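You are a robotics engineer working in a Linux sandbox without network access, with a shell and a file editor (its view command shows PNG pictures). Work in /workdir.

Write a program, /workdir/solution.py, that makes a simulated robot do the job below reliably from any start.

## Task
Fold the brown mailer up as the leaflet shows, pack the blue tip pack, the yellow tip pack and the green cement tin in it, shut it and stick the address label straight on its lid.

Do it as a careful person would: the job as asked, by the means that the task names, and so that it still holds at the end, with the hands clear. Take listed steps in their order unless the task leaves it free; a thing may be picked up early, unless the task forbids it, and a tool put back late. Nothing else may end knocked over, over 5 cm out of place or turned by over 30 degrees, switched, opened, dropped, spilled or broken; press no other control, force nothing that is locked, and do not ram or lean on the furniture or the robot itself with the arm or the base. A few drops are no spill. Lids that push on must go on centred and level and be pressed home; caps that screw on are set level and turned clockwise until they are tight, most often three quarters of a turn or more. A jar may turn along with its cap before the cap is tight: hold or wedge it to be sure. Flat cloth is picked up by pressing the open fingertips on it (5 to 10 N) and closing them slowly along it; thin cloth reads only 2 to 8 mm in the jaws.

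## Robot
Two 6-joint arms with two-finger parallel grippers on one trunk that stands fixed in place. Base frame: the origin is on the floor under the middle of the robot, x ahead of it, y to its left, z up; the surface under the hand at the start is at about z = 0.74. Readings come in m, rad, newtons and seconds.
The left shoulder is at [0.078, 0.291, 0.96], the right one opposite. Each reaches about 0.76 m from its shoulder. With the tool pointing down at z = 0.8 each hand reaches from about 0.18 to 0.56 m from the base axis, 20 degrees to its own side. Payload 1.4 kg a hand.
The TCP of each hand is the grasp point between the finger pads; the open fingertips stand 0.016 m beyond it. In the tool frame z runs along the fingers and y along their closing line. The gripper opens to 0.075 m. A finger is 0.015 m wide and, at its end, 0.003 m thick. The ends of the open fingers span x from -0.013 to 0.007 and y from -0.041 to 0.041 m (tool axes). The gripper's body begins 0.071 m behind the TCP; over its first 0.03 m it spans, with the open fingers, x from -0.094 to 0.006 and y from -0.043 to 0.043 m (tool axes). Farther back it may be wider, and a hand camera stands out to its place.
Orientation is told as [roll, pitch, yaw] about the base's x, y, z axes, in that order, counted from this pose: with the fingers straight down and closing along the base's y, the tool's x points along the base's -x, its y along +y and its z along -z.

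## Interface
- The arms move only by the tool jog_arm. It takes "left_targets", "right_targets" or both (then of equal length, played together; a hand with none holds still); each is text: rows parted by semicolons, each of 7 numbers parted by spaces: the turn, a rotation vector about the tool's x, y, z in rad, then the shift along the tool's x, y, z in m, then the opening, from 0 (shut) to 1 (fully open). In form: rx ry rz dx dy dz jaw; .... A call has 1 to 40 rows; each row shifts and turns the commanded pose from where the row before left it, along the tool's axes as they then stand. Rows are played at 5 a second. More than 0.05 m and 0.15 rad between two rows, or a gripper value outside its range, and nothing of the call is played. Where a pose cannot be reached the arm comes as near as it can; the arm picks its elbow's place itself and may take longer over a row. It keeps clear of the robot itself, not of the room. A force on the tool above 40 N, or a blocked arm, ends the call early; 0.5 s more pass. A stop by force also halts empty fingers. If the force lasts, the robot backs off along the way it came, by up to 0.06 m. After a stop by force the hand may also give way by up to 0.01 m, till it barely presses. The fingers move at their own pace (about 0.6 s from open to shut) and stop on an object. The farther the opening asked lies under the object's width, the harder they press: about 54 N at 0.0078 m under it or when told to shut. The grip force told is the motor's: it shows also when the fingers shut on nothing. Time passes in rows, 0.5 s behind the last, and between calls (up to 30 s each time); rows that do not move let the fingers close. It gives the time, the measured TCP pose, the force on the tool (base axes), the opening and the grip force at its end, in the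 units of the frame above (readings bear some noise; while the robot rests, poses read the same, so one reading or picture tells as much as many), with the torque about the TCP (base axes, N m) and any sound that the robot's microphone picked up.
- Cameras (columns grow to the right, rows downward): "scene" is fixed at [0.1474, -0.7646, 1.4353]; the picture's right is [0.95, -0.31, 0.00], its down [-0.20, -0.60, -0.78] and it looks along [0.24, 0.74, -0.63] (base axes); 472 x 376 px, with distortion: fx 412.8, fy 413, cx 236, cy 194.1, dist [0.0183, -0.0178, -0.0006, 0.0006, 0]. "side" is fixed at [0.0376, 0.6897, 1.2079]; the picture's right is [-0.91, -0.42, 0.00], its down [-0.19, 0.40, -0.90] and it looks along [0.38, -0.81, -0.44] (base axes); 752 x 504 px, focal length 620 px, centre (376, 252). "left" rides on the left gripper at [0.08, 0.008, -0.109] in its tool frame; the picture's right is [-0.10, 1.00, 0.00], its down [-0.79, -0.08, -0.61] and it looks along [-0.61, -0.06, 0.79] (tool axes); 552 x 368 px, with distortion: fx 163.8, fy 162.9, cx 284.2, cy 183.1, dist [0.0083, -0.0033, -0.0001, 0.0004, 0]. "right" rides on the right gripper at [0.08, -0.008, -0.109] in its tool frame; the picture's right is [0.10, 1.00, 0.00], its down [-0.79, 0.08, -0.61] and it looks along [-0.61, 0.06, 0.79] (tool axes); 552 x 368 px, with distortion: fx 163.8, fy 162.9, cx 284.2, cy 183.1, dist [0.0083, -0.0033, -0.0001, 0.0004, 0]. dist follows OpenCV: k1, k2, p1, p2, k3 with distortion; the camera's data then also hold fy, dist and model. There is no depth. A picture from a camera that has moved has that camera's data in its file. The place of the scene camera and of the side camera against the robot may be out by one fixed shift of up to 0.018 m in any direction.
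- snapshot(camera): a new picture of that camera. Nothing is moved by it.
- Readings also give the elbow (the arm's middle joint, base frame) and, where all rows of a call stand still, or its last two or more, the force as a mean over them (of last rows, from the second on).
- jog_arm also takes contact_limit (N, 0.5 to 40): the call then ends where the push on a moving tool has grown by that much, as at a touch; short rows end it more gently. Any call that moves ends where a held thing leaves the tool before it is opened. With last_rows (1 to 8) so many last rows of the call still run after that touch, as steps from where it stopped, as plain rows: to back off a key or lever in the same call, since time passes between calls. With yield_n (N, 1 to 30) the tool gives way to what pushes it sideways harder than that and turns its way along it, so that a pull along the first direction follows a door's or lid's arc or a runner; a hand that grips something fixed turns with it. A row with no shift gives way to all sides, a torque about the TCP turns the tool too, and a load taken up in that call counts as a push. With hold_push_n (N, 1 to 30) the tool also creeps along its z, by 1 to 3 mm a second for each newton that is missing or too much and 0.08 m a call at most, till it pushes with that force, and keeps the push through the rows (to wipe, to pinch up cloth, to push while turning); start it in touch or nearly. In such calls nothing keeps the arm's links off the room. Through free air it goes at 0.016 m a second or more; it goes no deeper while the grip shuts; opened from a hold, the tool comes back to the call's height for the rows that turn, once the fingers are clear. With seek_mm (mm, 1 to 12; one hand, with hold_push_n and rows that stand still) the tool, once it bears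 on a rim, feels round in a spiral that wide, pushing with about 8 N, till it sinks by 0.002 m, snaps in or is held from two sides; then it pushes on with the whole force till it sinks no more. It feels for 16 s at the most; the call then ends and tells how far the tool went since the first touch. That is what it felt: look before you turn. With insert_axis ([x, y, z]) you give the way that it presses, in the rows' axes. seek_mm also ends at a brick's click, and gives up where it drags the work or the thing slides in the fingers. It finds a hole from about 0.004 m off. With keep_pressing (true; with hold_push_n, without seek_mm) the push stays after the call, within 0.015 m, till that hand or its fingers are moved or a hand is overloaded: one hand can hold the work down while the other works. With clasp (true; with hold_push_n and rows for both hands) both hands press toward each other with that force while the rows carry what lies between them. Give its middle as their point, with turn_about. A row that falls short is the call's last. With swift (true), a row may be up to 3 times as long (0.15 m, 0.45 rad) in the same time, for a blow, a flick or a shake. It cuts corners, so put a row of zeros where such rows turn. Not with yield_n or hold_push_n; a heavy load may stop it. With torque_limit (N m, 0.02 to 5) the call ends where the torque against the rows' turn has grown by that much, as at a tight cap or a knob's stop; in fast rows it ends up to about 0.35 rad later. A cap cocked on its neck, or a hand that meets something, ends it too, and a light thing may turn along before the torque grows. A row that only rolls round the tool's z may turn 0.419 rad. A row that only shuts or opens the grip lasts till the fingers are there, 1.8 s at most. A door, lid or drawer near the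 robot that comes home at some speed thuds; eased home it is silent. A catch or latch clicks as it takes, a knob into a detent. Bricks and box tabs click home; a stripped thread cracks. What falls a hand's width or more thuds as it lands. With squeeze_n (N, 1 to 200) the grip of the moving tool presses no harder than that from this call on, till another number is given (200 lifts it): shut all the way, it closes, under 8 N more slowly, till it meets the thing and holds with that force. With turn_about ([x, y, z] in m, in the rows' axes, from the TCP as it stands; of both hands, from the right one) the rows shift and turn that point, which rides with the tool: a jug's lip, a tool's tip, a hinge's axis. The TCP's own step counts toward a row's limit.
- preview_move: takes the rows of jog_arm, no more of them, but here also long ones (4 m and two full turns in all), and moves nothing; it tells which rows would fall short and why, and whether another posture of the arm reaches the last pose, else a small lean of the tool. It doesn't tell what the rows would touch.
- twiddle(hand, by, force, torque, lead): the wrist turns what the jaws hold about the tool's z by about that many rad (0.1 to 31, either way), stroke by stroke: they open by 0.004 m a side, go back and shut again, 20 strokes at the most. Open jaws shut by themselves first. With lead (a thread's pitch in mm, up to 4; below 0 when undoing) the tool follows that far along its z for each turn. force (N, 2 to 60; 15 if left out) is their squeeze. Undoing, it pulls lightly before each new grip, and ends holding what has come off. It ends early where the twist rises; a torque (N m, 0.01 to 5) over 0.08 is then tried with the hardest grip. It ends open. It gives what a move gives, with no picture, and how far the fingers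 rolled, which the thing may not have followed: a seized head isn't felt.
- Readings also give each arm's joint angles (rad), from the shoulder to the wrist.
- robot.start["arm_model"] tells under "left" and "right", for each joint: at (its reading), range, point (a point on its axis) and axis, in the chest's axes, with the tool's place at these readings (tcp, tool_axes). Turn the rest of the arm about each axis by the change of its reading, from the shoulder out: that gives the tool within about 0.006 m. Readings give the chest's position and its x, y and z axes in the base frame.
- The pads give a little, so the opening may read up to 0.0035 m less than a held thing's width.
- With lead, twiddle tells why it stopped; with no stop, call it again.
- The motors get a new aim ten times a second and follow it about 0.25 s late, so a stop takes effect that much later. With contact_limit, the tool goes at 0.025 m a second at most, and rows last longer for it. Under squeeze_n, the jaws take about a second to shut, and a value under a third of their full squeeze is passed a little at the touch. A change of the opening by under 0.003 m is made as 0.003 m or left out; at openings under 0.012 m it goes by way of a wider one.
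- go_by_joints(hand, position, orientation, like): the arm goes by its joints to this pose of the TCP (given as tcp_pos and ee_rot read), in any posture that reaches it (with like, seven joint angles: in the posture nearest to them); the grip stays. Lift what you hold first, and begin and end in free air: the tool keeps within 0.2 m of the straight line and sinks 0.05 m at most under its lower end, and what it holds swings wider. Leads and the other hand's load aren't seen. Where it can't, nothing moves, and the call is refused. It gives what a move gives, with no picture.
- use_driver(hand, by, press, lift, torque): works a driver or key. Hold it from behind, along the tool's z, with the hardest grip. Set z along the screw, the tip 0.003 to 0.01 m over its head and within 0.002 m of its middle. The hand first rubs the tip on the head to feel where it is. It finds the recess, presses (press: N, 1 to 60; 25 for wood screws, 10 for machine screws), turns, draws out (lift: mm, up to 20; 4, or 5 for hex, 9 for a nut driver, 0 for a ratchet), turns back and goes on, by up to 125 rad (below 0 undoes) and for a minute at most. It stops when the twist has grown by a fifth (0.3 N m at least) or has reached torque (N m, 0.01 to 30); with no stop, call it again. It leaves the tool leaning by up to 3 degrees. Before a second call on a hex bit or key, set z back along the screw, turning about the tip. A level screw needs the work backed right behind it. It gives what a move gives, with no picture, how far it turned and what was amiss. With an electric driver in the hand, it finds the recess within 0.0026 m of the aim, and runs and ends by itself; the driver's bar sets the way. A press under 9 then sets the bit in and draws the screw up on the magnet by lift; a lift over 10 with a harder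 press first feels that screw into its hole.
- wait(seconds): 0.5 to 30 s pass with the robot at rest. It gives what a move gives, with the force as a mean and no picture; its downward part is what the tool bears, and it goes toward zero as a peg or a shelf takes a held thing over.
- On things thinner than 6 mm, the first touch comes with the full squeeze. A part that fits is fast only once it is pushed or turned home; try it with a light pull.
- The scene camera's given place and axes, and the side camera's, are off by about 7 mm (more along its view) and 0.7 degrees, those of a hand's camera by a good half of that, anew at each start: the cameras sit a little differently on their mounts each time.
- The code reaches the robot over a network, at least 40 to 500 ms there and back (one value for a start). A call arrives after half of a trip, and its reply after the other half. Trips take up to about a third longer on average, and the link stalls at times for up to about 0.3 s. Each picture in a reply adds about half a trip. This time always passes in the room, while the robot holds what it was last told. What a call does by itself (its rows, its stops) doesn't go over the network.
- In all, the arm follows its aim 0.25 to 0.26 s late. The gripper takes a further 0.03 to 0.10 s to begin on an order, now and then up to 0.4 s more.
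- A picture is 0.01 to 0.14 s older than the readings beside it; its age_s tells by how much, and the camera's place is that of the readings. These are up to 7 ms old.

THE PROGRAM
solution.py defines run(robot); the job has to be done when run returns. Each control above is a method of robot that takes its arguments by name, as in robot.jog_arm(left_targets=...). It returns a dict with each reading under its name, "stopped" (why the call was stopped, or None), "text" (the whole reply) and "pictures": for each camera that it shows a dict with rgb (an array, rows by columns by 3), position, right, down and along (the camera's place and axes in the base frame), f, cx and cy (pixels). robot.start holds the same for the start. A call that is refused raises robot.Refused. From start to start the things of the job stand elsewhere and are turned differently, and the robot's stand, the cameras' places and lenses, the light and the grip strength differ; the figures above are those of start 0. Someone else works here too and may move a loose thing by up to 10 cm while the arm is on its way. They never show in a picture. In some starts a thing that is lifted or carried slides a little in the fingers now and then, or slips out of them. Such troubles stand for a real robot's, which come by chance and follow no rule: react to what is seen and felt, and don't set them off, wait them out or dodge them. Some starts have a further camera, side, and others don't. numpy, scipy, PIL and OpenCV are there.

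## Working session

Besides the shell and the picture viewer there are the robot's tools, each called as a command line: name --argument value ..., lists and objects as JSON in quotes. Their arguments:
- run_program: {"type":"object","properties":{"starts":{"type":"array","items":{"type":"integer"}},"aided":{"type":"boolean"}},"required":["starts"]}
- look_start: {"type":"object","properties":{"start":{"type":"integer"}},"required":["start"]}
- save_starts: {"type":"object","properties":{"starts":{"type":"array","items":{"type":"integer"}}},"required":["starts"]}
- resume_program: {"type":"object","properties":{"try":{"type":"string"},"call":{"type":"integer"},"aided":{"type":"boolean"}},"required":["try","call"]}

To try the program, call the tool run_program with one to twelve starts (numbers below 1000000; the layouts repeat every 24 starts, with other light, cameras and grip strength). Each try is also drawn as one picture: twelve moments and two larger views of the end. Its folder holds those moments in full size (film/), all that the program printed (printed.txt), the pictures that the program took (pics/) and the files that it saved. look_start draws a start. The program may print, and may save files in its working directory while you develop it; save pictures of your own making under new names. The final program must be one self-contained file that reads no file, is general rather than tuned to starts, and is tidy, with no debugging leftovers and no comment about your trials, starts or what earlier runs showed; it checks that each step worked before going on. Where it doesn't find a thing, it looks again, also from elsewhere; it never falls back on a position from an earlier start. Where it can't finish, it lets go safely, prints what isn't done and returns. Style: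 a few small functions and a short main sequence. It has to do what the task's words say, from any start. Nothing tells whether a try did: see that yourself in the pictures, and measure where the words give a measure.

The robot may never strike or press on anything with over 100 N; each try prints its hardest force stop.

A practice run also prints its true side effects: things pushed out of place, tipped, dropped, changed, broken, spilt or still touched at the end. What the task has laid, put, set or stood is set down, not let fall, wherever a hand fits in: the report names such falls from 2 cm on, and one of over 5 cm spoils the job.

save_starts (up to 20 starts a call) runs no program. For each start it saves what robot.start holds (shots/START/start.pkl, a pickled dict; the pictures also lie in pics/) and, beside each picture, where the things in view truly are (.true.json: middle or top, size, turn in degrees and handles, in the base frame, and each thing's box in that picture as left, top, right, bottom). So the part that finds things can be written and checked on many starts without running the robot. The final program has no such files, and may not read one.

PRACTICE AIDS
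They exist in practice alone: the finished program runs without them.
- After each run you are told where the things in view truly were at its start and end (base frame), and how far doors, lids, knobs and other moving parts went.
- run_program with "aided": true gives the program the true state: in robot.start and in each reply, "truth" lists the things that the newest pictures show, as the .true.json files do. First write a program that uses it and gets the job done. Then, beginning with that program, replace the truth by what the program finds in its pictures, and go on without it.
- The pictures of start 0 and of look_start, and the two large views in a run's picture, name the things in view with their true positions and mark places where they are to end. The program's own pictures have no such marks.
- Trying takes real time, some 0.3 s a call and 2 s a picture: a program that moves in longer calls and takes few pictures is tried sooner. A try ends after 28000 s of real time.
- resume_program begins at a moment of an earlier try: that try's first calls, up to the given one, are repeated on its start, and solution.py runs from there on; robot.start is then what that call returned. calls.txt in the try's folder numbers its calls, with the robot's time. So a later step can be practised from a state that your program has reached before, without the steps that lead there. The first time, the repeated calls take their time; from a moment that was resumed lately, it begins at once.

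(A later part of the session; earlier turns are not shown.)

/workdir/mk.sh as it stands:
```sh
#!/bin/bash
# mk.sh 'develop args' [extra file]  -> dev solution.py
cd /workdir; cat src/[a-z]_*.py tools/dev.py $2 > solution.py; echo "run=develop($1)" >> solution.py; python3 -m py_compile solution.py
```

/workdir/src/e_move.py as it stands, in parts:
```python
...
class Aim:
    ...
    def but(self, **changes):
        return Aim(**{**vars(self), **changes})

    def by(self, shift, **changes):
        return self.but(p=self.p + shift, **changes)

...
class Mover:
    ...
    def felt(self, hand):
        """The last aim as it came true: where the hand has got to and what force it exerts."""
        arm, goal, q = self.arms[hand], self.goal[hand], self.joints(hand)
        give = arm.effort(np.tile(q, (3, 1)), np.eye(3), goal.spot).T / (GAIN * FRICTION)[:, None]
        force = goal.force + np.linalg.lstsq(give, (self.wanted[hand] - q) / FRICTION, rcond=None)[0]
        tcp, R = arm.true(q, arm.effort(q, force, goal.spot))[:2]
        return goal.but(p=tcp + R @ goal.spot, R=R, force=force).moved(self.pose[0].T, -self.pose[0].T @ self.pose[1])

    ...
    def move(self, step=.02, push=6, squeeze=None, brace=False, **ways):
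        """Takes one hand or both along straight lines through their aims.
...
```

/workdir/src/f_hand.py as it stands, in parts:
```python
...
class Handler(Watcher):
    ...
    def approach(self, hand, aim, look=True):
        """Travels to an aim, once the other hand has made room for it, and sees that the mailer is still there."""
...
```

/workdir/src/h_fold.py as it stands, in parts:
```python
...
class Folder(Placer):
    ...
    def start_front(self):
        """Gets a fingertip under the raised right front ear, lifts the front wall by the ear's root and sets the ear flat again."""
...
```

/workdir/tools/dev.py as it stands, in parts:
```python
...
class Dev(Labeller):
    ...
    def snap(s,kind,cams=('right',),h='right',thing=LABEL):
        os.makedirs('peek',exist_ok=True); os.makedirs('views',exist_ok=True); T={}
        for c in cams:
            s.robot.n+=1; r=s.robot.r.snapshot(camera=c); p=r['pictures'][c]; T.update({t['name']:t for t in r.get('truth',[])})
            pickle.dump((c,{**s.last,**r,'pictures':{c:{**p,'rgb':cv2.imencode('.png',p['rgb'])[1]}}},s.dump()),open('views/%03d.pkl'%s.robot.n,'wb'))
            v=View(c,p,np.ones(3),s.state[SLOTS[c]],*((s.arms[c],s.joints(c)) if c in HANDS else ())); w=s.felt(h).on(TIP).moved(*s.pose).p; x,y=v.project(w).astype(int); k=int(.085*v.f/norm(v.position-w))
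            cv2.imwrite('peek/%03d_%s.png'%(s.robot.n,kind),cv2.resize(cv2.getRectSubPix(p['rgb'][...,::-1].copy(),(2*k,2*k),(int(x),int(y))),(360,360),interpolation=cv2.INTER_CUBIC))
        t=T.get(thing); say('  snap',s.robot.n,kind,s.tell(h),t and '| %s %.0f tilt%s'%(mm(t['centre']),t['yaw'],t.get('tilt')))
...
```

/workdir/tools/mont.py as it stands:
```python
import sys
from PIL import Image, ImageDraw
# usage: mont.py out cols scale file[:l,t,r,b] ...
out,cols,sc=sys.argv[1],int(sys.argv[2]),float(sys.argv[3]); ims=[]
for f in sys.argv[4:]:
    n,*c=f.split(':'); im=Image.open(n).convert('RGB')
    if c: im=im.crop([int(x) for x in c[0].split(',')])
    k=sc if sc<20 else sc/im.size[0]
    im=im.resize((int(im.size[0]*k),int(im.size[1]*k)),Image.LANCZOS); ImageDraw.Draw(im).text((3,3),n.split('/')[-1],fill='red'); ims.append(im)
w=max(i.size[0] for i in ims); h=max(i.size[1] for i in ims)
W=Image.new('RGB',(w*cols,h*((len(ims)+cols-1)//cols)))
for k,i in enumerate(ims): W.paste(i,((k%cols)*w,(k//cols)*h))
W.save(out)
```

```bash
cd /workdir && grep -n "offsets" runs/152_start1*/log.txt | cut -c1-200; cat > /tmp/x.py <<'EOF'

def wedge2(b):
    old=b.wedge
    def w(entry):
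        b.approach('right', entry.by(-V * .006 + Z * .033))
        b.move(right=[entry.by(Z * h) for h in (.008, .004, .001)] + [entry.but(force=-2 * Z)], step=.01, push=1)
        b.snap('floor',('right','side','scene'))
        floor = b.felt('right').p[2]
        entry = entry.by(Z * ((floor + .0005 if floor > -.001 else .0035) - entry.p[2]))
        b.move(right=[entry.by(Z * .001), entry.by([0, .01, .001], force=2 * V)],step=.005, push=1, brace=True)
        b.snap('in',('right','side','scene'))
        b.move(right=[entry.by([-.021, .009, 0], force=[-3, 3.5, 1])],step=.005, push=1, brace=True)
        b.snap('wedged',('right','side','scene'))
        raise Done
    b.wedge=w
    b.start_front()
EOF
./mk.sh "source='152',view=100,todo='wedge2(b)',peek=1" /tmp/x.py; ls runs/152_start121/views | head -30; sed -n 95,102p runs/152_start121/calls.txt | cut -c1-150
```

```text
runs/152_start114/log.txt:4:  offsets [-0.5 -0.5  0.1  3.9 -2.5  2. ] [-0.  -0.1  0.2  1.6  0.9  1.7] [-0.   -0.   -0.56]
runs/152_start115/log.txt:4:  offsets [-0.8  0.   0.2  2.1 -2.4 -1.8] [-0.8  0.1  0.1 -0.2 -2.7  3.8] [-0.    0.    0.09]
runs/152_start116/log.txt:4:  offsets [ 0.1 -0.1 -0.1  0.3  0.6 -0.5] [-0.1 -0.2  0.2 -2.   0.6  0.5] [ 0.   -0.   -0.42]
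runs/152_start117/log.txt:4:  offsets [ 0.2  0.1 -0.1 -0.4 -0.5 -0.1] [ 0.3  0.2  0.1  0.7  2.1 -0.1] [  0.06  -0.03 107.74]
runs/152_start117/log.txt:9:  offsets [ 0.1  0.2 -0.  -1.4 -1.2 -0.4] [ 0.3 -0.1  0.2  0.8  2.6  0. ] [-0.   -0.   -0.81]
runs/152_start118/log.txt:4:  offsets [ 0.1 -0.2  0.1 -1.6  0.7  1.2] [ 0.1 -0.   0.2 -0.8  0.9 -2. ] [ 0.   -0.   -0.08]
runs/152_start119/log.txt:4:  offsets [ 0.1  0.2  0.1 -0.7  1.8 -2.1] [-0.1  0.   0.5  3.  -0.8 -1.2] [-0.    0.    0.37]
runs/152_start120/log.txt:4:  offsets [-0.1 -0.2 -0.5 -3.7 -1.3 -1.8] [-0.1  0.   0.1  0.7  0.9 -0.5] [ 0.01 -0.   -0.23]
runs/152_start121/log.txt:4:  offsets [-0.   0.   0.1  2.2 -0.7  0.6] [0.1 0.  0.3 3.7 1.8 0.8] [-0.01 -0.   -0.13]
runs/152_start122/log.txt:4:  offsets [-0.3  0.   0.3  1.9 -1.1 -0.9] [-0.1 -0.1  0.2  0.1  0.2  1.2] [-0.01 -0.   -0.64]
runs/152_start123/log.txt:4:  offsets [-0.2 -0.1 -0.  -2.  -1.1 -0.2] [ 0.1  0.   0.2  1.9  0.9 -2.6] [-0.  -0.   0.1]
runs/152_start124/log.txt:4:  offsets [-0.1 -0.1 -0.1 -0.9 -1.4 -1.5] [ 0.2 -0.3  0.3 -1.2  1.8 -0.6] [ 0.  -0.   0.1]
runs/152_start125/log.txt:4:  offsets [-0.3 -0.1 -0.1  2.4 -1.  -1.6] [-0.3  0.   0.3  3.9 -0.6  1.4] [-0.01  0.   -0.2 ]
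003.pkl
004.pkl
005.pkl
006.pkl
009.pkl
011.pkl
013.pkl
015.pkl
017.pkl
019.pkl
021.pkl
023.pkl
026.pkl
028.pkl
030.pkl
032.pkl
034.pkl
036.pkl
038.pkl
040.pkl
042.pkl
043.pkl
044.pkl
045.pkl
046.pkl
047.pkl
048.pkl
049.pkl
050.pkl
051.pkl
95 143.1 s jog_arm
96 149.0 s jog_arm
97 150.4 s jog_arm
98 150.5 s snapshot
99 150.7 s snapshot
100 150.9 s snapshot
101 156.1 s jog_arm
102 156.2 s snapshot
```

resume_program --try "152_start121" --call 100 --aided true

```text
start 121: the program crashed; ended at 156 s after 2 calls; force stops 0; side effects: parcel is still touched; picture: runs/153_start121/film.png
truly, at the start (base frame, m): brown mailer middle [0.319, -0.118, 0.741], turned -102.0 degrees; blue tip pack middle [0.465, 0.061, 0.749], turned -6.0 degrees; brown mailer inside top [0.323, -0.119, 0.743], turned -102.0 degrees; yellow tip pack middle [0.243, 0.206, 0.749], turned -55.0 degrees; green cement tin middle [0.582, 0.113, 0.748], turned 31.0 degrees; address label middle [0.361, -0.481, 0.815], turned -68.0 degrees; brown mailer right outer wall middle [0.291, -0.25, 0.741], turned to -0.0 degrees (shut 90.0, open 0.0); brown mailer right wall top middle [0.283, -0.289, 0.741], turned to 0.0 degrees (shut 90.0, open 0.0); brown mailer right back ear middle [0.384, -0.255, 0.741], turned to 0.0 degrees (shut 90.0, open 0.0); brown mailer right inner wall middle [0.275, -0.328, 0.741], turned to 0.0 degrees (shut 90.0, open 0.0); brown mailer right front ear middle [0.205, -0.217, 0.741], turned to -0.0 degrees (shut 90.0, open 0.0); brown mailer back wall middle [0.41, -0.137, 0.741], turned to -0.0 degrees (shut 90.0, open 0.0); brown mailer right lid wing middle [0.476, -0.268, 0.741], turned to 0.0 degrees (shut 90.0, open 0.0); brown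 mailer front wall middle [0.228, -0.099, 0.741], turned to -0.0 degrees (shut 90.0, open 0.0); brown mailer lid middle [0.5, -0.156, 0.741], turned to -0.0 degrees (shut 90.0, open 0.0); label feeder middle [0.385, -0.471, 0.777], turned -68.0 degrees
truly, at the end (base frame, m): brown mailer middle [0.393, -0.083, 0.741], turned -92.0 degrees; blue tip pack middle [0.511, 0.196, 0.749], turned -6.0 degrees; brown mailer inside top [0.397, -0.083, 0.743], turned -92.0 degrees; yellow tip pack middle [0.243, 0.206, 0.749], turned -55.0 degrees; green cement tin middle [0.582, 0.113, 0.748], turned 31.0 degrees; address label middle [0.361, -0.481, 0.815], turned -68.0 degrees; brown mailer right front ear middle [0.298, -0.199, 0.752], turned to 23.3 degrees (shut 90.0, open 0.0); brown mailer left outer wall middle [0.397, 0.052, 0.741], turned to 0.0 degrees (shut 90.0, open 0.0); brown mailer left front ear middle [0.305, 0.039, 0.742], turned to 0.0 degrees (shut 90.0, open 0.0); brown mailer left wall top middle [0.398, 0.092, 0.742], turned to 0.1 degrees (shut 90.0, open 0.0); brown mailer front wall middle [0.3, -0.081, 0.741], turned to 0.0 degrees (shut 90.0, open 0.0); brown mailer left back ear middle [0.488, 0.034, 0.742], turned to 0.0 degrees (shut 90.0, open 0.0); brown mailer back wall middle [0.486, -0.086, 0.741], turned to -0.0 degrees (shut 90.0, open 0.0); brown mailer left inner wall middle [0.399, 0.131, 0.742], turned to 0.0 degrees (shut 90.0, open 0.0); brown mailer right outer wall middle [0.389, -0.218, 0.741], turned to -0.0 degrees (shut 90.0, open 0.0); brown mailer right wall top middle [0.388, -0.258, 0.742], turned to 0.1 degrees (shut 90.0, open 0.0)
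truly, parts that move: brown mailer right outer wall turns from 90 (shut) to 0 (open) degrees: -0 at the start, -0 to -0 on the way, -0 at the end; brown mailer right wall top turns from 90 (shut) to 0 (open) degrees: 0 at the start, 0 to 0.1 on the way, 0.1 at the end; brown mailer right back ear turns from 90 (shut) to 0 (open) degrees: 0 at the start, 0 to 0 on the way, 0 at the end; brown mailer right inner wall turns from 90 (shut) to 0 (open) degrees: 0 at the start, 0 to 0 on the way, 0 at the end; brown mailer right front ear turns from 90 (shut) to 0 (open) degrees: -0 at the start, -0 to 53.6 on the way, 23.3 at the end; brown mailer back wall turns from 90 (shut) to 0 (open) degrees: -0 at the start, -0 to -0 on the way, -0 at the end; brown mailer right lid wing turns from 90 (shut) to 0 (open) degrees: 0 at the start, 0 to 0 on the way, 0 at the end; brown mailer front wall turns from 90 (shut) to 0 (open) degrees: -0 at the start, -0 to -0 on the way, 0 at the end
Traceback (most recent call last):
  File "solution.py", line 2432, in run
    if todo: bot.attempt=0; bot.stage=bot.skip-1; exec(todo,globals(),{'b':bot}); raise Done
                                                  ~~~~^^^^^^^^^^^^^^^^^^^^^^^^^^
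  File "<string>", line 1, in <module>
  File "solution.py", line 2453, in wedge2
    b.start_front()
    ~~~~~~~~~~~~~^^
  File "solution.py", line 1608, in start_front
    self.wedge(pad(0, 30).by([.022, -.002, 0]))
    ~~~~~~~~~~^^^^^^^^^^^^^^^^^^^^^^^^^^^^^^^^^
  File "solution.py", line 2442, in w
    b.approach('right', entry.by(-V * .006 + Z * .033))
    ~~~~~~~~~~^^^^^^^^^^^^^^^^^^^^^^^^^^^^^^^^^^^^^^^^^
  File "solution.py", line 1097, in approach
    if look and self.look(hand) > .018:
                ~~~~~~~~~^^^^^^
  File "solution.py", line 994, in look
    views = [self.view(name) for name in dict.fromkeys([*names, *self.fixed * effort])]
             ~~~~~~~~~^^^^^^
  File "solution.py", line 899, in view
    picture, rider = self.robot.snapshot(camera=name)['pictures'][name], ()
                     ~~~~~~~~~~~~~~~~~~~^^^^^^^^^^^^^
  File "solution.py", line 2334, in f
    pickle.dump((k['camera'],{**s.bot.last,**r,'pictures':{k['camera']:{**pic,'rgb':cv2.imencode('.png',pic['rgb'])[1]}}},s.bot.dump()),open('views/%03d.pkl'%s.n,'wb'))
    ~~~~~~~~~~~^^^^^^^^^^^^^^^^^^^^^^^^^^^^^^^^^^^^^^^^^^^^^^^^^^^^^^^^^^^^^^^^^^^^^^^^^^^^^^^^^^^^^^^^^^^^^^^^^^^^^^^^^^^^^^^^^^^^^^^^^^^^^^^^^^^^^^^^^^^^^^^^^^^^^^^^^
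AttributeError: Can't get local object 'wedge2.<locals>.w'
```

```bash
cd /workdir && sed -i 's/    b.wedge=w/    Dev.wedge=lambda s,e: w(e)/; /old=b.wedge/d' /tmp/x.py && ./mk.sh "source='152',view=100,todo='wedge2(b)',peek=1" /tmp/x.py
```

```text
(no output)
```

resume_program --try "152_start121" --call 100 --aided true

```text
start 121: the program ran to its end; ended at 163 s after 14 calls; force stops 0; side effects: parcel is still touched; parcel right front ear is still touched; picture: runs/154_start121/film.png
truly, at the start (base frame, m): brown mailer middle [0.319, -0.118, 0.741], turned -102.0 degrees; blue tip pack middle [0.465, 0.061, 0.749], turned -6.0 degrees; brown mailer inside top [0.323, -0.119, 0.743], turned -102.0 degrees; yellow tip pack middle [0.243, 0.206, 0.749], turned -55.0 degrees; green cement tin middle [0.582, 0.113, 0.748], turned 31.0 degrees; address label middle [0.361, -0.481, 0.815], turned -68.0 degrees; brown mailer right outer wall middle [0.291, -0.25, 0.741], turned to -0.0 degrees (shut 90.0, open 0.0); brown mailer right wall top middle [0.283, -0.289, 0.741], turned to 0.0 degrees (shut 90.0, open 0.0); brown mailer right back ear middle [0.384, -0.255, 0.741], turned to 0.0 degrees (shut 90.0, open 0.0); brown mailer right inner wall middle [0.275, -0.328, 0.741], turned to 0.0 degrees (shut 90.0, open 0.0); brown mailer right front ear middle [0.205, -0.217, 0.741], turned to -0.0 degrees (shut 90.0, open 0.0); brown mailer back wall middle [0.41, -0.137, 0.741], turned to -0.0 degrees (shut 90.0, open 0.0); brown mailer right lid wing middle [0.476, -0.268, 0.741], turned to 0.0 degrees (shut 90.0, open 0.0); brown mailer front wall middle [0.228, -0.099, 0.741], turned to -0.0 degrees (shut 90.0,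 open 0.0); brown mailer lid middle [0.5, -0.156, 0.741], turned to -0.0 degrees (shut 90.0, open 0.0); label feeder middle [0.385, -0.471, 0.777], turned -68.0 degrees
truly, at the end (base frame, m): brown mailer middle [0.394, -0.083, 0.741], turned -91.0 degrees; blue tip pack middle [0.511, 0.196, 0.749], turned -6.0 degrees; brown mailer inside top [0.398, -0.083, 0.743], turned -91.0 degrees; yellow tip pack middle [0.243, 0.206, 0.749], turned -55.0 degrees; green cement tin middle [0.582, 0.113, 0.748], turned 31.0 degrees; address label middle [0.361, -0.481, 0.815], turned -68.0 degrees; brown mailer right front ear middle [0.3, -0.197, 0.756], turned to 32.8 degrees (shut 90.0, open 0.0); brown mailer left outer wall middle [0.396, 0.052, 0.742], turned to 0.0 degrees (shut 90.0, open 0.0); brown mailer left front ear middle [0.305, 0.039, 0.742], turned to 0.0 degrees (shut 90.0, open 0.0); brown mailer left wall top middle [0.397, 0.092, 0.742], turned to 0.1 degrees (shut 90.0, open 0.0); brown mailer front wall middle [0.301, -0.081, 0.742], turned to 0.7 degrees (shut 90.0, open 0.0); brown mailer left back ear middle [0.488, 0.035, 0.742], turned to 0.0 degrees (shut 90.0, open 0.0); brown mailer right outer wall middle [0.391, -0.218, 0.741], turned to -0.0 degrees (shut 90.0, open 0.0); brown mailer back wall middle [0.487, -0.085, 0.741], turned to -0.0 degrees (shut 90.0, open 0.0); brown mailer right wall top middle [0.39, -0.258, 0.742], turned to 0.1 degrees (shut 90.0, open 0.0); brown mailer left inner wall middle [0.398, 0.131, 0.742], turned to 0.0 degrees (shut 90.0, open 0.0)
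truly, parts that move: brown mailer right outer wall turns from 90 (shut) to 0 (open) degrees: -0 at the start, -0 to -0 on the way, -0 at the end; brown mailer right wall top turns from 90 (shut) to 0 (open) degrees: 0 at the start, 0 to 0.1 on the way, 0.1 at the end; brown mailer right back ear turns from 90 (shut) to 0 (open) degrees: 0 at the start, 0 to 0 on the way, 0 at the end; brown mailer right inner wall turns from 90 (shut) to 0 (open) degrees: 0 at the start, 0 to 0 on the way, 0 at the end; brown mailer right front ear turns from 90 (shut) to 0 (open) degrees: -0 at the start, -0 to 32.8 on the way, 32.8 at the end; brown mailer back wall turns from 90 (shut) to 0 (open) degrees: -0 at the start, -0 to -0 on the way, -0 at the end; brown mailer right lid wing turns from 90 (shut) to 0 (open) degrees: 0 at the start, 0 to 0 on the way, 0 at the end; brown mailer front wall turns from 90 (shut) to 0 (open) degrees: -0 at the start, -0 to 0.7 on the way, 0.7 at the end
```

```bash
cd /workdir && cat runs/154_start121/log.txt | cut -c1-200; ls runs/154_start121/peek; python3 tools/mont.py v/m.png 3 1 runs/154_start121/peek/*.png
```

```text
  pair 7 224 0.28 [20 -2 41 185] 0.98 [24 147 0 83] [47]
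  look 102 r q0.97 n146 [387 -85] -91.7 err[0 0] 0.4 rfe24(23)
  snap 106 floor r [127 -132 2] d[1 0 2] F[0 2 -7] w29.5 | [361 -481 815] -68 tilt0
  snap 110 in r [127 -121 4] d[1 1 1] F[0 2 -1] w29.9 | [361 -481 815] -68 tilt0
  snap 114 wedged r [115 -120 5] d[10 2 3] F[-4 3 0] w29.9 | [361 -481 815] -68 tilt0
STOP 114
104_floor.png
105_floor.png
106_floor.png
108_in.png
109_in.png
110_in.png
112_wedged.png
113_wedged.png
114_wedged.png
```

View /workdir/v/m.png

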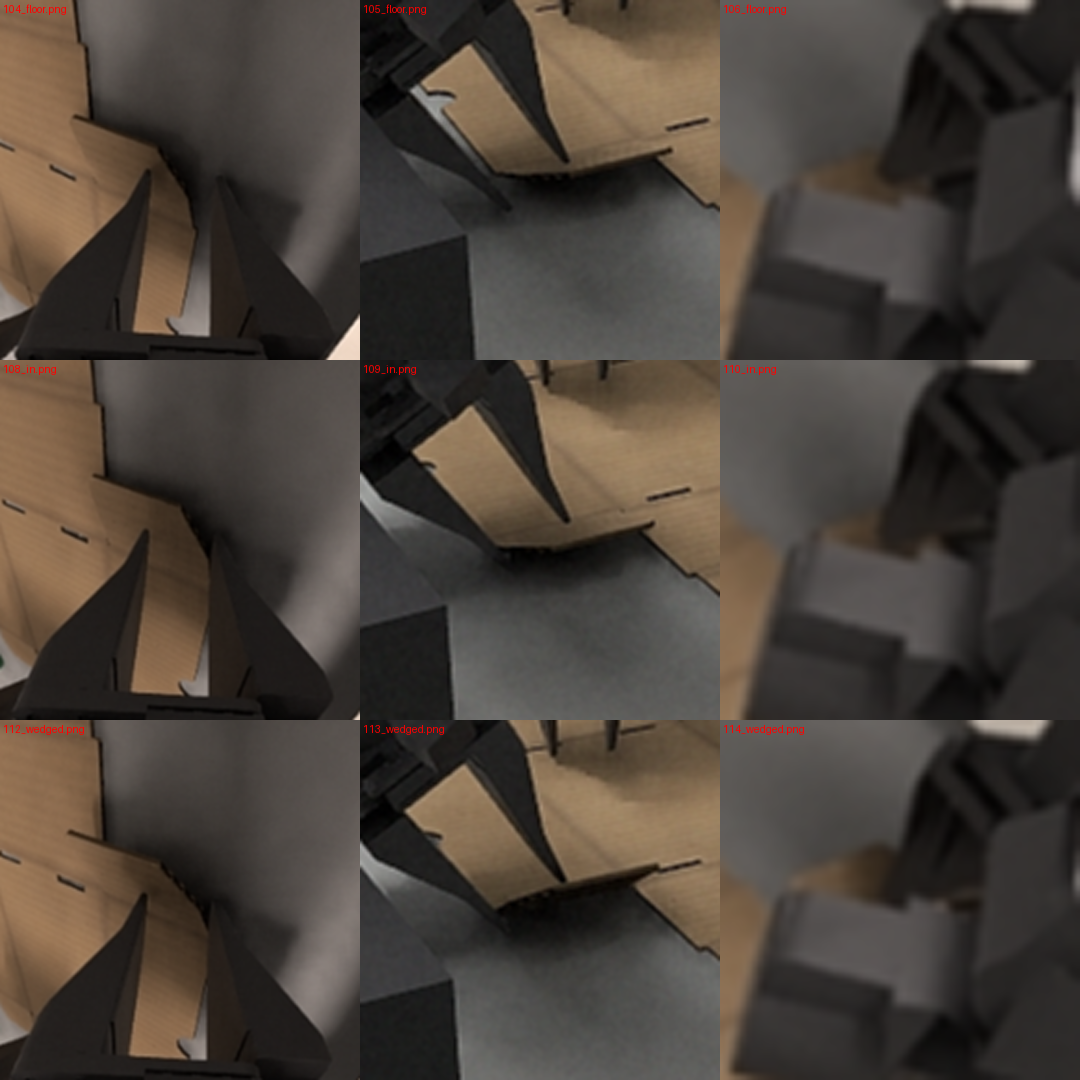

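```bash
cd /workdir && cat src/b_arm.py | sed -n 1,100p; grep -n "def follow" -A32 src/*.py | cut -d- -f3- | cut -c1-190
```

```text
# ---------------------------------------------------------------- the arms

JOINTS = [0, 1, 3, 4, 5, 6]
GAIN = np.array([80, 80, 80, 10, 10, 10.])
LAG = np.array([.142, .142, .142, .162, .162, .162])
FRICTION = np.array([2.5, 4.5, 4, 3, 2.5, 4]) * 1e-3
SAG = rad([.05, .05, .02, .29, .6, 0])
SHOULDER, UPPER, FORE, CRANK, DROP = .02, .264, .2523, .2404, .074
WRIST = np.array([-.044, 0, -.1663])
TIP = np.array([0, 0, .016])
OPEN = .075


def balls_along(a, b, r, n):
    return [(*p, r) for p in np.linspace(a, b, n)]


def hand_balls():
    """Spheres that fill the shut hand, in tool axes, and the way each one goes as the jaws open."""
    finger = [(-.003, .0015, .013, .003), (.003, .0015, .013, .003), (.002, .002, .005, .004), (-.008, .002, .005, .004)]
    finger += balls_along((.001, .003, -.005), (-.018, .003, -.005), .005, 3)
    finger += balls_along((-.001, .005, -.018), (-.029, .005, -.018), .007, 3)
    finger += balls_along((-.005, .009, -.036), (-.048, .009, -.038), .011, 4)
    finger += balls_along((-.009, .015, -.058), (-.08, .015, -.058), .015, 4)
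    body = [b for y in (-.03, 0, .03) for b in balls_along((-.012, y, -.078), (-.076, y, -.078), .018, 3)]
    body += balls_along((-.044, 0, -.105), (-.044, 0, -.166), .031, 3)
    body += balls_along((0, 0, -.125), (.055, 0, -.125), .01, 4) + [(.085, 0, -.117, .02)]
    balls = np.vstack([finger, np.array(finger) * [1, -1, 1, 1], body])
    return balls, np.repeat([.5, -.5, 0], [len(finger), len(finger), len(body)])


HAND, SPREAD = hand_balls()
LINKS = [.032, .032, .032, .028, .028, .05, .068, .066, .056, .049, .046, .042, .045, .045, .045, .045]


class Arm:
    """Closed-form kinematics. error holds six joint offsets, then the mount's shift and turn."""

    def __init__(self, model, chest, error):
        self.side = np.sign(model['point'][0][1])
        self.foot = np.array([*model['point'][0][:2], model['point'][1][2]]) + chest
        self.low, self.high = np.array(model['range'])[JOINTS].T
        self.error, self.load = error, np.zeros((0, 4))

    def chain(self, q):
        """TCP, tool axes, joint points and joint axes of the nominal arm."""
        q = np.moveaxis(np.asarray(q), -1, 0)[..., None]
        out = U * np.cos(q[0]) - V * self.side * np.sin(q[0])
        across = np.cross(Z, out)
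        way = lambda angle: out * np.sin(angle) + Z * np.cos(angle)
        pitch = q[1] + q[2] + q[3]
        shoulder = self.foot + SHOULDER * out
        elbow = shoulder + UPPER * way(q[1])
        knuckle = elbow + FORE * way(q[1] + q[2] - CRANK)
        wrist = knuckle + DROP * way(pitch)
        swing = way(pitch - np.pi / 2)
        z = way(pitch) * np.sin(q[4]) - across * self.side * np.cos(q[4])
        x = -swing * np.cos(q[5]) + np.cross(z, swing) * self.side * np.sin(q[5])
        R = np.stack([x, np.cross(z, x), z], -1)
        points = np.stack([self.foot + 0 * out, shoulder, elbow, knuckle, wrist, wrist], -2)
        spins = np.stack([0 * out - Z * self.side, across, across, across, swing * self.side, -z * self.side], -2)
        return wrist - R @ WRIST, R, points, spins

    def joints(self, tcp, R):
        """Nominal joint angles for a pose; out of reach, the elbow's angle is below its range."""
        wrist = tcp + R @ WRIST - self.foot
        out = unit(wrist * [1, 1, 0])
        z = R[..., 2]
        pitch = np.arctan2(-dot(z, out), -z[..., 2]) + np.pi
        r = dot(wrist, out) - SHOULDER - DROP * np.sin(pitch)
        h = wrist[..., 2] - DROP * np.cos(pitch)
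        c = (r * r + h * h - UPPER ** 2 - FORE ** 2) / (2 * UPPER * FORE)
        bend = np.arccos(np.clip(c, -1, 1))
        q1 = np.arctan2(r, h) - np.arctan2(FORE * np.sin(bend), UPPER + FORE * np.cos(bend))
        swing = -out * np.cos(pitch)[..., None] + Z * np.sin(pitch)[..., None]
        return np.stack([-self.side * np.arctan2(out[..., 1], out[..., 0]), q1,
                         bend + CRANK - np.maximum(c - 1, 0), pitch - q1 - bend - CRANK,
                         np.arccos(np.clip(-self.side * dot(z, np.cross(Z, out)), -1, 1)),
                         np.arctan2(self.side * dot(R[..., 0], np.cross(z, swing)), -dot(R[..., 0], swing))], -1)

    def slack(self, q):
        """How far the joints are from their ends and from a stretched elbow."""
        return np.minimum(np.minimum(q - self.low, self.high - q).min(-1), q[..., 2] - CRANK - .33)

    def effort(self, q, force, point=TIP):
        """Joint torques that put a force on the work at a point of the tool."""
        tcp, R, points, spins = self.chain(q)
        return dot(np.cross(spins, (tcp + apply(R, point))[..., None, :] - points), np.asarray(force)[..., None, :])

    def sag(self, q, effort=0):
        """How far the links stand from their readings, by offsets and under load."""
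        tcp, R, points, spins = self.chain(q)
        middles = np.stack([points[..., 1:3, :].mean(-2), points[..., 2:4, :].mean(-2), points[..., 4, :],
                            tcp + R @ [-.03, 0, -.09]], -2)
        borne = np.array([[12, 10, 8, 8], [12, 10, 8, 8], [0, 10, 8, 8], [0, 0, 8, 8], [0, 0, 0, 8], [0, 0, 0, 8]])
        load = dot(np.cross(borne @ middles - borne.sum(1)[:, None] * points, -Z), spins) - effort
        return self.error[:6] + SAG * load + np.tanh(load / .1) * [0, 0, 0, .0024, 0, 0]

src/e_move.py:199:    def follow(self, hand, at, marks, limit=10, steer=.5):
        """Tracks the aims at(mark) of a fold, and learns on the way how hard the card resists."""
        ahead = lambda m: unit(at(m + .5).p - at(m - .5).p)
        along, across = 0, NONE
        for before, mark in zip(marks, marks[1:]):
            self.move(**{hand: [at(m).but(force=at(m).force + along * ahead(m) + across) for m in ((before + mark) / 2, mark)]},
                      brace=True)
            extra = self.felt(hand).force - at(mark).force
            self.trace('step', hand, mark)
            if norm(extra) > limit:
                raise Failed('the card is jammed')
            along = extra @ ahead(mark)
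            across = steer * (extra - along * ahead(mark))

    # ---- finding room for the hands

    def margins(self, hand, q, jaws, states, touch=()):
        """For readings [..., step, joint]: the margins to joint ends, table, stand, card and other things."""
        R, t = self.pose
        centres, radii = self.arms[hand].balls(q, jaws)
        local, n = (centres - t) @ R, len(HAND)
        working = np.r_[FINGERS, n + len(LINKS):len(radii)]
        card = np.full(q.shape[:-1], 1.)
        for k, state in enumerate(states):
            step = k if len(states) > 1 else slice(None)
            for name, gaps in card_gaps(local[..., step, :, :], radii, {**self.angles, **state}).items():
                card[..., step] = np.minimum(card[..., step], np.delete(gaps, working if name in touch else [], -1).min(-1))
        things = np.min([(block.gaps(centres) - radii).min(-1) for name, block in self.blocks().items() if name not in touch], 0)
        return np.stack([self.arms[hand].slack(q), np.delete(centres[..., 2] - radii, TIPS, -1).min(-1) - TABLE,
                         (np.maximum(centres[..., :n, 0] - .17, centres[..., :n, 2] - .85) - radii[:n]).min(-1),
                         card, things], -1)

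    def rank(self, hand, options, states, touch=(), keep=12, least=0):
```

```bash
cd /workdir && sed -n 1,200p src/e_move.py
```

```text
# ---------------------------------------------------------------- moving

NONE = np.zeros(3)
DOWN = np.diag([-1., 1, -1])
HEEL, TOE, PALM = TIP + .006 * U, TIP - .006 * U, np.array([.006, 0, -.057])
OTHER = {'left': 'right', 'right': 'left'}
FINGERS = np.flatnonzero(HAND[:, 2] > -.045)
TIPS = np.flatnonzero(HAND[:, 2] > -.01)
Option = namedtuple('Option', 'index grade cost true told margins')


class Failed(Exception):
    """A step did not work out."""


class Aim:
    """Where a point of a hand is to be in the mailer's frame, and the force it is to exert there.
    With finger -1 or 1, the point rides on that finger."""

    def __init__(self, p, R, jaw=0., force=NONE, point=TIP, finger=0):
        self.p, self.R, self.jaw, self.force = np.array(p, float), R, jaw, np.array(force, float)
        self.point, self.finger = point, finger

    @property
    def spot(self):
        return self.point + V * self.finger * self.jaw / 2

    @property
    def tcp(self):
        return self.p - self.R @ self.spot

    def but(self, **changes):
        return Aim(**{**vars(self), **changes})

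    def by(self, shift, **changes):
        return self.but(p=self.p + shift, **changes)

    def on(self, point, finger=0):
        """The same pose, told by another point of the hand."""
        same = self.but(point=point, finger=finger)
        return same.by(self.tcp - same.tcp)

    def moved(self, R, t):
        return self.but(p=R @ self.p + t, R=R @ self.R, force=R @ self.force)

    def turned(self, point, axis, degrees):
        R = turn(axis, degrees)
        return self.moved(R, point - R @ point)

    def toward(self, end, step, push):
        """Aims on the straight way to another one, at most a step and a change of force apart."""
        start = self.on(end.point, end.finger)
        spin = log(start.R.T @ end.R)
        n = int(max(norm(end.p - start.p) / step, norm(spin) / .1, norm(end.force - start.force) / push,
                    abs(end.jaw - start.jaw) / .02) - 1e-6) + 1
        return [Aim(start.p + (end.p - start.p) * k, start.R @ exp(spin * k), start.jaw + (end.jaw - start.jaw) * k,
                    start.force + (end.force - start.force) * k, end.point, end.finger) for k in np.arange(1, n + 1) / n]


def stepped(start, way):
    """The poses from a start along a way, each within one row of the one before."""
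    poses = [start]
    for p, R, jaw in way:
        p0, R0, _ = poses[-1]
        spin = log(R0.T @ R)
        n = int(max(norm(p - p0) / .048, norm(spin) / .145)) + 1
        poses += [(p0 + (p - p0) * k, R0 @ exp(spin * k), jaw) for k in np.arange(1, n + 1) / n]
    return poses


def row(before, after):
    (p0, R0, _), (p, R, jaw) = before, after
    return ' '.join(f'{x:.6f}' for x in (*log(R0.T @ R), *(p - p0) @ R0, min(jaw / OPEN, 1)))


def graded(margins, ample):
    """A score for margins: the worst one counts most, and none counts beyond what is ample."""
    share = np.minimum(margins / ample, 1)
    return share.min(-1) + .1 * share.mean(-1)


class Mover:
    """Drives the soft arms. It needs arms, pose (the mailer's frame), angles and blocks."""
    AMPLE = np.array([.2, .01, .01, .01, .02])

    def __init__(self, robot):
        self.robot, self.last, self.clicks = robot, robot.start, 0
        self.command, self.goal, self.wanted, self.loads = {}, {}, {}, {}

    def joints(self, hand):
        return np.array(self.last[hand + '_joint angles'])[JOINTS]

    def measured(self, hand):
        """The tool's pose as it is read, and the opening last asked for."""
        R = Rotation.from_euler('xyz', self.last[hand + '_ee_rot']).as_matrix() @ DOWN
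        return np.array(self.last[hand + '_tcp_pos']), R, self.goal[hand].jaw if hand in self.goal else OPEN

    def anchor(self, hand):
        """Tells a hand to be where it is. Rows are relative, and after a stop it is not known just where they start from."""
        with suppress(self.robot.Refused):
            self.robot.go_by_joints(hand=hand, position=self.last[hand + '_tcp_pos'], orientation=self.last[hand + '_ee_rot'],
                                    like=self.last[hand + '_joint angles'])
        self.command[hand], self.wanted[hand] = self.measured(hand), self.joints(hand)

    def resume(self, *hands):
        """Takes the aims up from where the hands are."""
        for hand in hands:
            self.anchor(hand)
            self.goal[hand] = Aim(*self.arms[hand].true(self.joints(hand))[:2], self.command[hand][2], point=NONE)

    def astray(self, hand):
        """Whether a free hand is not where it is told to be."""
        return abs(self.joints(hand) - self.arms[hand].joints(*self.command[hand][:2])).max() > .025

    def aim(self, hand):
        """The hand's last aim."""
        R, t = self.pose
        return self.goal[hand].moved(R.T, -R.T @ t)

    def felt(self, hand):
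        """The last aim as it came true: where the hand has got to and what force it exerts."""
        arm, goal, q = self.arms[hand], self.goal[hand], self.joints(hand)
        give = arm.effort(np.tile(q, (3, 1)), np.eye(3), goal.spot).T / (GAIN * FRICTION)[:, None]
        force = goal.force + np.linalg.lstsq(give, (self.wanted[hand] - q) / FRICTION, rcond=None)[0]
        tcp, R = arm.true(q, arm.effort(q, force, goal.spot))[:2]
        return goal.but(p=tcp + R @ goal.spot, R=R, force=force).moved(self.pose[0].T, -self.pose[0].T @ self.pose[1])

    def solve(self, hand, aims):
        """Readings and joint torques for aims."""
        R, t = self.pose
        tcp, axes_, force, spot = (np.array([getattr(a, k) for a in aims]) for k in ('tcp', 'R', 'force', 'spot'))
        q, effort = self.arms[hand].readings(tcp @ R.T + t, R @ axes_, force @ R.T, spot)
        return q, effort * bearable(effort)[:, None]

    def holding(self, hand):
        return self.goal[hand].force[2] < -12

    def width(self, hand):
        return self.last[hand + '_width']

    def move(self, step=.02, push=6, squeeze=None, brace=False, **ways):
        """Takes one hand or both along straight lines through their aims.
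        With brace, the hand that holds the mailer down pushes back as hard as the other one pushes."""
        paths, plans = {}, {}
        for hand, way in ways.items():
            paths[hand] = aims = [self.aim(hand)]
            for end in way if isinstance(way, list) else [way]:
                aims += aims[-1].toward(end, step, push)
            if brace and self.holding(OTHER[hand]):
                hold = self.aim(OTHER[hand])
                paths[OTHER[hand]] = [hold.but(force=[*-.8 * a.force[:2], hold.force[2]]) for a in aims]
        for hand, aims in paths.items():
            q, effort = self.solve(hand, aims)
            if self.arms[hand].slack(q[1:]).min() < -.3:
                raise Failed(f'the {hand} hand cannot reach')
            rub, commands = np.zeros(6), []
            for change, command in zip(np.diff(q, axis=0), (q + effort / GAIN)[1:]):
                rub = np.where(abs(change) > 5e-4 if hand in ways else False, np.sign(change) * FRICTION, rub)
                commands.append(command + rub)
            plans[hand] = commands, [a.jaw for a in aims[1:]], q[-1], aims[-1]
        self.play(plans, **{'squeeze_n': squeeze} if squeeze else {})

    def play(self, plans, **limits):
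        """Sends joint commands as poses of the tool."""
        ways = {}
        for hand, (commands, jaws, self.wanted[hand], end) in plans.items():
            arm, self.goal[hand] = self.arms[hand], end.moved(*self.pose)
            commands = np.clip(commands, np.maximum(arm.low + .02, [-9, -9, CRANK + .24, -9, -9, -9]), arm.high - .02)
            ways[hand] = list(zip(*arm.chain(commands)[:2], jaws))
        while ways:
            ways = self.send(ways, limits)

    def send(self, ways, limits):
        """Makes one call, and gives what is left of the ways. Card that slides out of the jaws only interrupts them."""
        ways = {hand: stepped(self.command[hand], way) for hand, way in ways.items()}
        count = max(map(len, ways.values()))
        ways = {hand: (way + way[-1:] * count)[:count] for hand, way in ways.items()}
        self.last = self.robot.jog_arm(**{hand + '_targets': ';'.join(map(row, way, way[1:41])) for hand, way in ways.items()}, **limits)
        self.clicks += self.last['text'].count('click')
        trouble = self.last['stopped'] or ('out of reach' if 'out of reach' in self.last['text'] else '')
        slipped = re.search(r'row (\d+).*left the tool', trouble)
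        if slipped and not self.loads:
            told, wanted = self.command, dict(self.wanted)
            self.command = {hand: self.measured(hand) for hand in HANDS}
            for hand in set(HANDS) - set(ways):
                self.send({hand: [told[hand]]}, limits)
            for hand in ways:
                self.anchor(hand)
            self.wanted = wanted
            return {hand: way[int(slipped[1]):] for hand, way in ways.items()}
        if trouble:
            self.resume(*HANDS)
            raise Failed(f'a move was cut short: {trouble}')
        self.command.update({hand: way[:41][-1] for hand, way in ways.items()})
        return {hand: way[41:] for hand, way in ways.items() if count > 41}

    def follow(self, hand, at, marks, limit=10, steer=.5):
        """Tracks the aims at(mark) of a fold, and learns on the way how hard the card resists."""
```

```bash
cd /workdir && cat tools/rv.py; sed -n 95,200p src/e_watch.py
```

```text
import sys,pickle,glob,json,time,os,io
for f in sorted(glob.glob('/workdir/src/[a-z]_*.py'))+['/workdir/tools/dev.py']: exec(compile(open(f).read(),f,'exec'))
src=open('/workdir/tools/load.py').read(); exec(src[src.index('def draw'):])
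LOG[0]=sys.stdout
class Replay:
    Refused=KeyError
    def __init__(s,run,st,n): s.dir=f'/workdir/runs/{run}_start{st}/views/'; s.n=n-1; s.truth=s.old={}
    def snapshot(s,camera):
        while True:
            s.n+=1; cam,r,d=pickle.load(open(s.dir+'%03d.pkl'%s.n,'rb'))
            if cam==camera: break
        p=r['pictures'][cam]; s.truth.update({t['name']:t for t in r.get('truth',[])}); return {'pictures':{cam:{**p,'rgb':cv2.imdecode(p['rgb'],1)}}}
def at(run,st,n):
    cam,r,d=pickle.load(open(f'/workdir/runs/{run}_start{st}/views/{n:03d}.pkl','rb'))
    class R: start={**r,'arm_model':d['am'],'pictures':dict.fromkeys(d['fixed']),'chest position':d['chest']}; Refused=KeyError
    R.go_by_joints=lambda **k:{**r,'t':0}; Dev.anchor=lambda s,h:(s.command.update({h:s.measured(h)}),s.wanted.update({h:s.joints(h)})); b=Dev(R); b.restore(d); b.robot=Replay(run,st,n); b.last=r; return b
                view.jitter += change
                view.locate()
        self.cov = np.linalg.inv(known)[:n, :n]
        self.trace('count', len(gaps))
        return (abs(left) < 2.5 * noise[met]).sum() / max(len(gaps), 30)

    def unsettle(self, shift, spin, **bends):
        """Forgets the creases' old doubts, and allows for a slide of the mailer."""
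        self.cov[BENDS], self.cov[:, BENDS] = 0, 0
        self.angles.update(self.locked)
        bends.update(dict.fromkeys(self.locked, .3))
        self.cov[BENDS, BENDS] = np.diag([bends.get(name, np.clip(abs(self.angles[name]) / 4, .7, 2.5)) ** 2 for name in CREASES])
        self.cov[POSE, POSE] += np.diag([shift, shift, spin]) ** 2

    def overlap(self, views, place=None, **angles):
        solid = Solid(self.pose if place is None else placed(*place), {**self.angles, **angles})
        return sum(view.overlap(solid) for view in views)

    def sight_fingers(self, views):
        """Places a hand's camera against its own open fingers, as these pictures show them."""
        view = views[0]
        tcp, T = view.arm.true(view.q)[:2]
        H = np.zeros((3, len(self.state)))
        H[:, SLOTS[view.name]][:, 12:] = -np.c_[np.eye(3), np.cross(np.eye(3), (tcp - view.position) @ T).T]
        gain = self.cov @ H.T @ np.linalg.inv(H @ self.cov @ H.T + np.eye(3) * .0006 ** 2)
        self.state += gain @ np.median([view.finger_shift() for view in views], 0)
        self.cov -= gain @ H @ self.cov
        for view in views:
            view.locate()

    def scan(self, views, spans):
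        """Sets each of some creases to the angle within its span that suits the pictures best."""
        for name, span in spans.items():
            marks, expected = steps(*span, 5), self.angles[name]
            scores = [self.overlap(views, **{name: a}) - 2 * np.sqrt(abs(a - expected)) for a in (expected, *marks)]
            self.angles[name] = (expected, *marks)[np.argmax(scores)]

    def search(self, views, spins=(-20, 0, 20)):
        """Finds the mailer anew, around the place where it was thought to be."""
        seeds = self.state[POSE] + list(product((-.07, 0, .07), (-.07, 0, .07), spins))
        seeds = sorted(seeds, key=partial(self.overlap, views))[-3:]
        place = max((climb(partial(self.overlap, views), seed, [.03, .03, 10], 4) for seed in seeds), key=lambda found: found[1])[0]
        self.state[POSE] = place
        self.unsettle(.006, 2)

    def look(self, *names, spans=None):
        """Brings the estimate up to date with new pictures; if they do not fit, with all fixed cameras and then by a search.
        Gives how far the mailer was from its expected place."""
        prior, found = deepcopy((self.state, self.cov, self.angles)), []
        for effort in range(3):
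            self.state[:], self.cov, self.angles = deepcopy(prior)
            if effort < 2:
                views = [self.view(name) for name in dict.fromkeys([*names, *self.fixed * effort])]
            else:
                self.search(views)
            self.scan(views, spans or {})
            self.unsettle(.004, 1.5, **dict.fromkeys(spans or {}, 5))
            found.append((self.refine(views), deepcopy((self.state, self.cov, self.angles))))
            if found[-1][0] > .65:
                break
        met, estimate = max(found, key=lambda fit: fit[0])
        self.state[:], self.cov, self.angles = estimate if met > .4 else prior
        if met < .7:
            self.state[:POSE.start], self.cov = prior[0][:POSE.start], prior[1]
        self.trace('look', views, met)
        if met <= .4:
            raise Failed('the mailer is not to be made out')
        return separation(self.state[POSE], prior[0][POSE])

    def spot(self, name, views, within=1.):
        """A thing's rough place, from the pictures laid out on a level plane through it; None if it does not show.
        The smaller within is, the more closely it has to be at its last known place."""
        thing, cell = Block(Z * (TABLE + (FEEDER[2] if name == LABEL else SIZES[name][2] * .7)), 0, (*SIZES[name][:2], 1)), .003
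        xs, ys = np.arange(.1 if name == LABEL else self.edge - .01, .9, cell), np.arange(*(-.65, -.05) if name == LABEL else (-.25, .6), cell)
        ground = xs[:, None, None] * U + ys[:, None] * V + thing.centre
        layers = np.array([sample(view.strength(name), view.project(ground)) for view in views])
        seen = np.isfinite(layers).sum(0)
        plan = np.nansum(layers, 0) / np.maximum(seen, 1)
        plan = np.where(seen > 0, plan, np.median(plan[seen > 0]) if seen.any() else 0).astype(np.float32)
        patch = np.arange(-35, 36)[:, None, None] * cell * U + np.arange(-35, 36)[:, None] * cell * V + thing.centre
        found, odds = [], 0
        if name in self.things:
            away = norm((ground - self.things[name].centre)[..., :2], axis=-1)
            odds = .08 * np.exp(-(away / .015) ** 2) - .25 * (away / within) ** 2
        for yaw in range(-140, -39, 5) if name == LABEL else [0] if name == TIN else range(0, 180, 10):
            gap = thing._replace(yaw=yaw).gaps(patch)
            rim, rest = abs(gap + .002) < .005, ((gap > .012) & (gap < .022)) | ((gap < -.014) & (name != TIN))
            if name == LABEL:
                rim, rest = gap < 0, (gap > .003) & (feeder_under(thing._replace(yaw=yaw)).gaps(patch - Z * .03) < 0)
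            scores = cv2.filter2D(plan, -1, (rim / rim.sum() - rest / rest.sum()).astype(np.float32)) + odds
            i, j = np.unravel_index(scores.argmax(), scores.shape)
            found.append((scores[i, j], xs[i], ys[j], yaw))
        score, *place = max(found)
        self.trace('spot', name, score)
        return place if score > (.35 if name == LABEL else .15) else None

    def find(self, name, views, near=None):
        """Finds a thing in the pictures; a view from near by has the last word on its place."""
        place = self.spot(name, views, .15) or name != LABEL and self.spot(name, views)
        if not place:
            raise Failed(f'the {name} is not to be seen')
        thing = Block(Z * (TABLE + (FEEDER[2] if name == LABEL else SIZES[name][2] / 2)), 0, SIZES[name])
        for width, chosen in (.005, views), (.0025, views), (.0015, [near] if near else views):
            place = matched(name, chosen, lambda p: [thing.moved(*p).corners()], place, [1, 1, 1000 * (name != TIN)], width)[0]
        self.things[name] = thing.moved(*place)
        self.trace('found', name)
```

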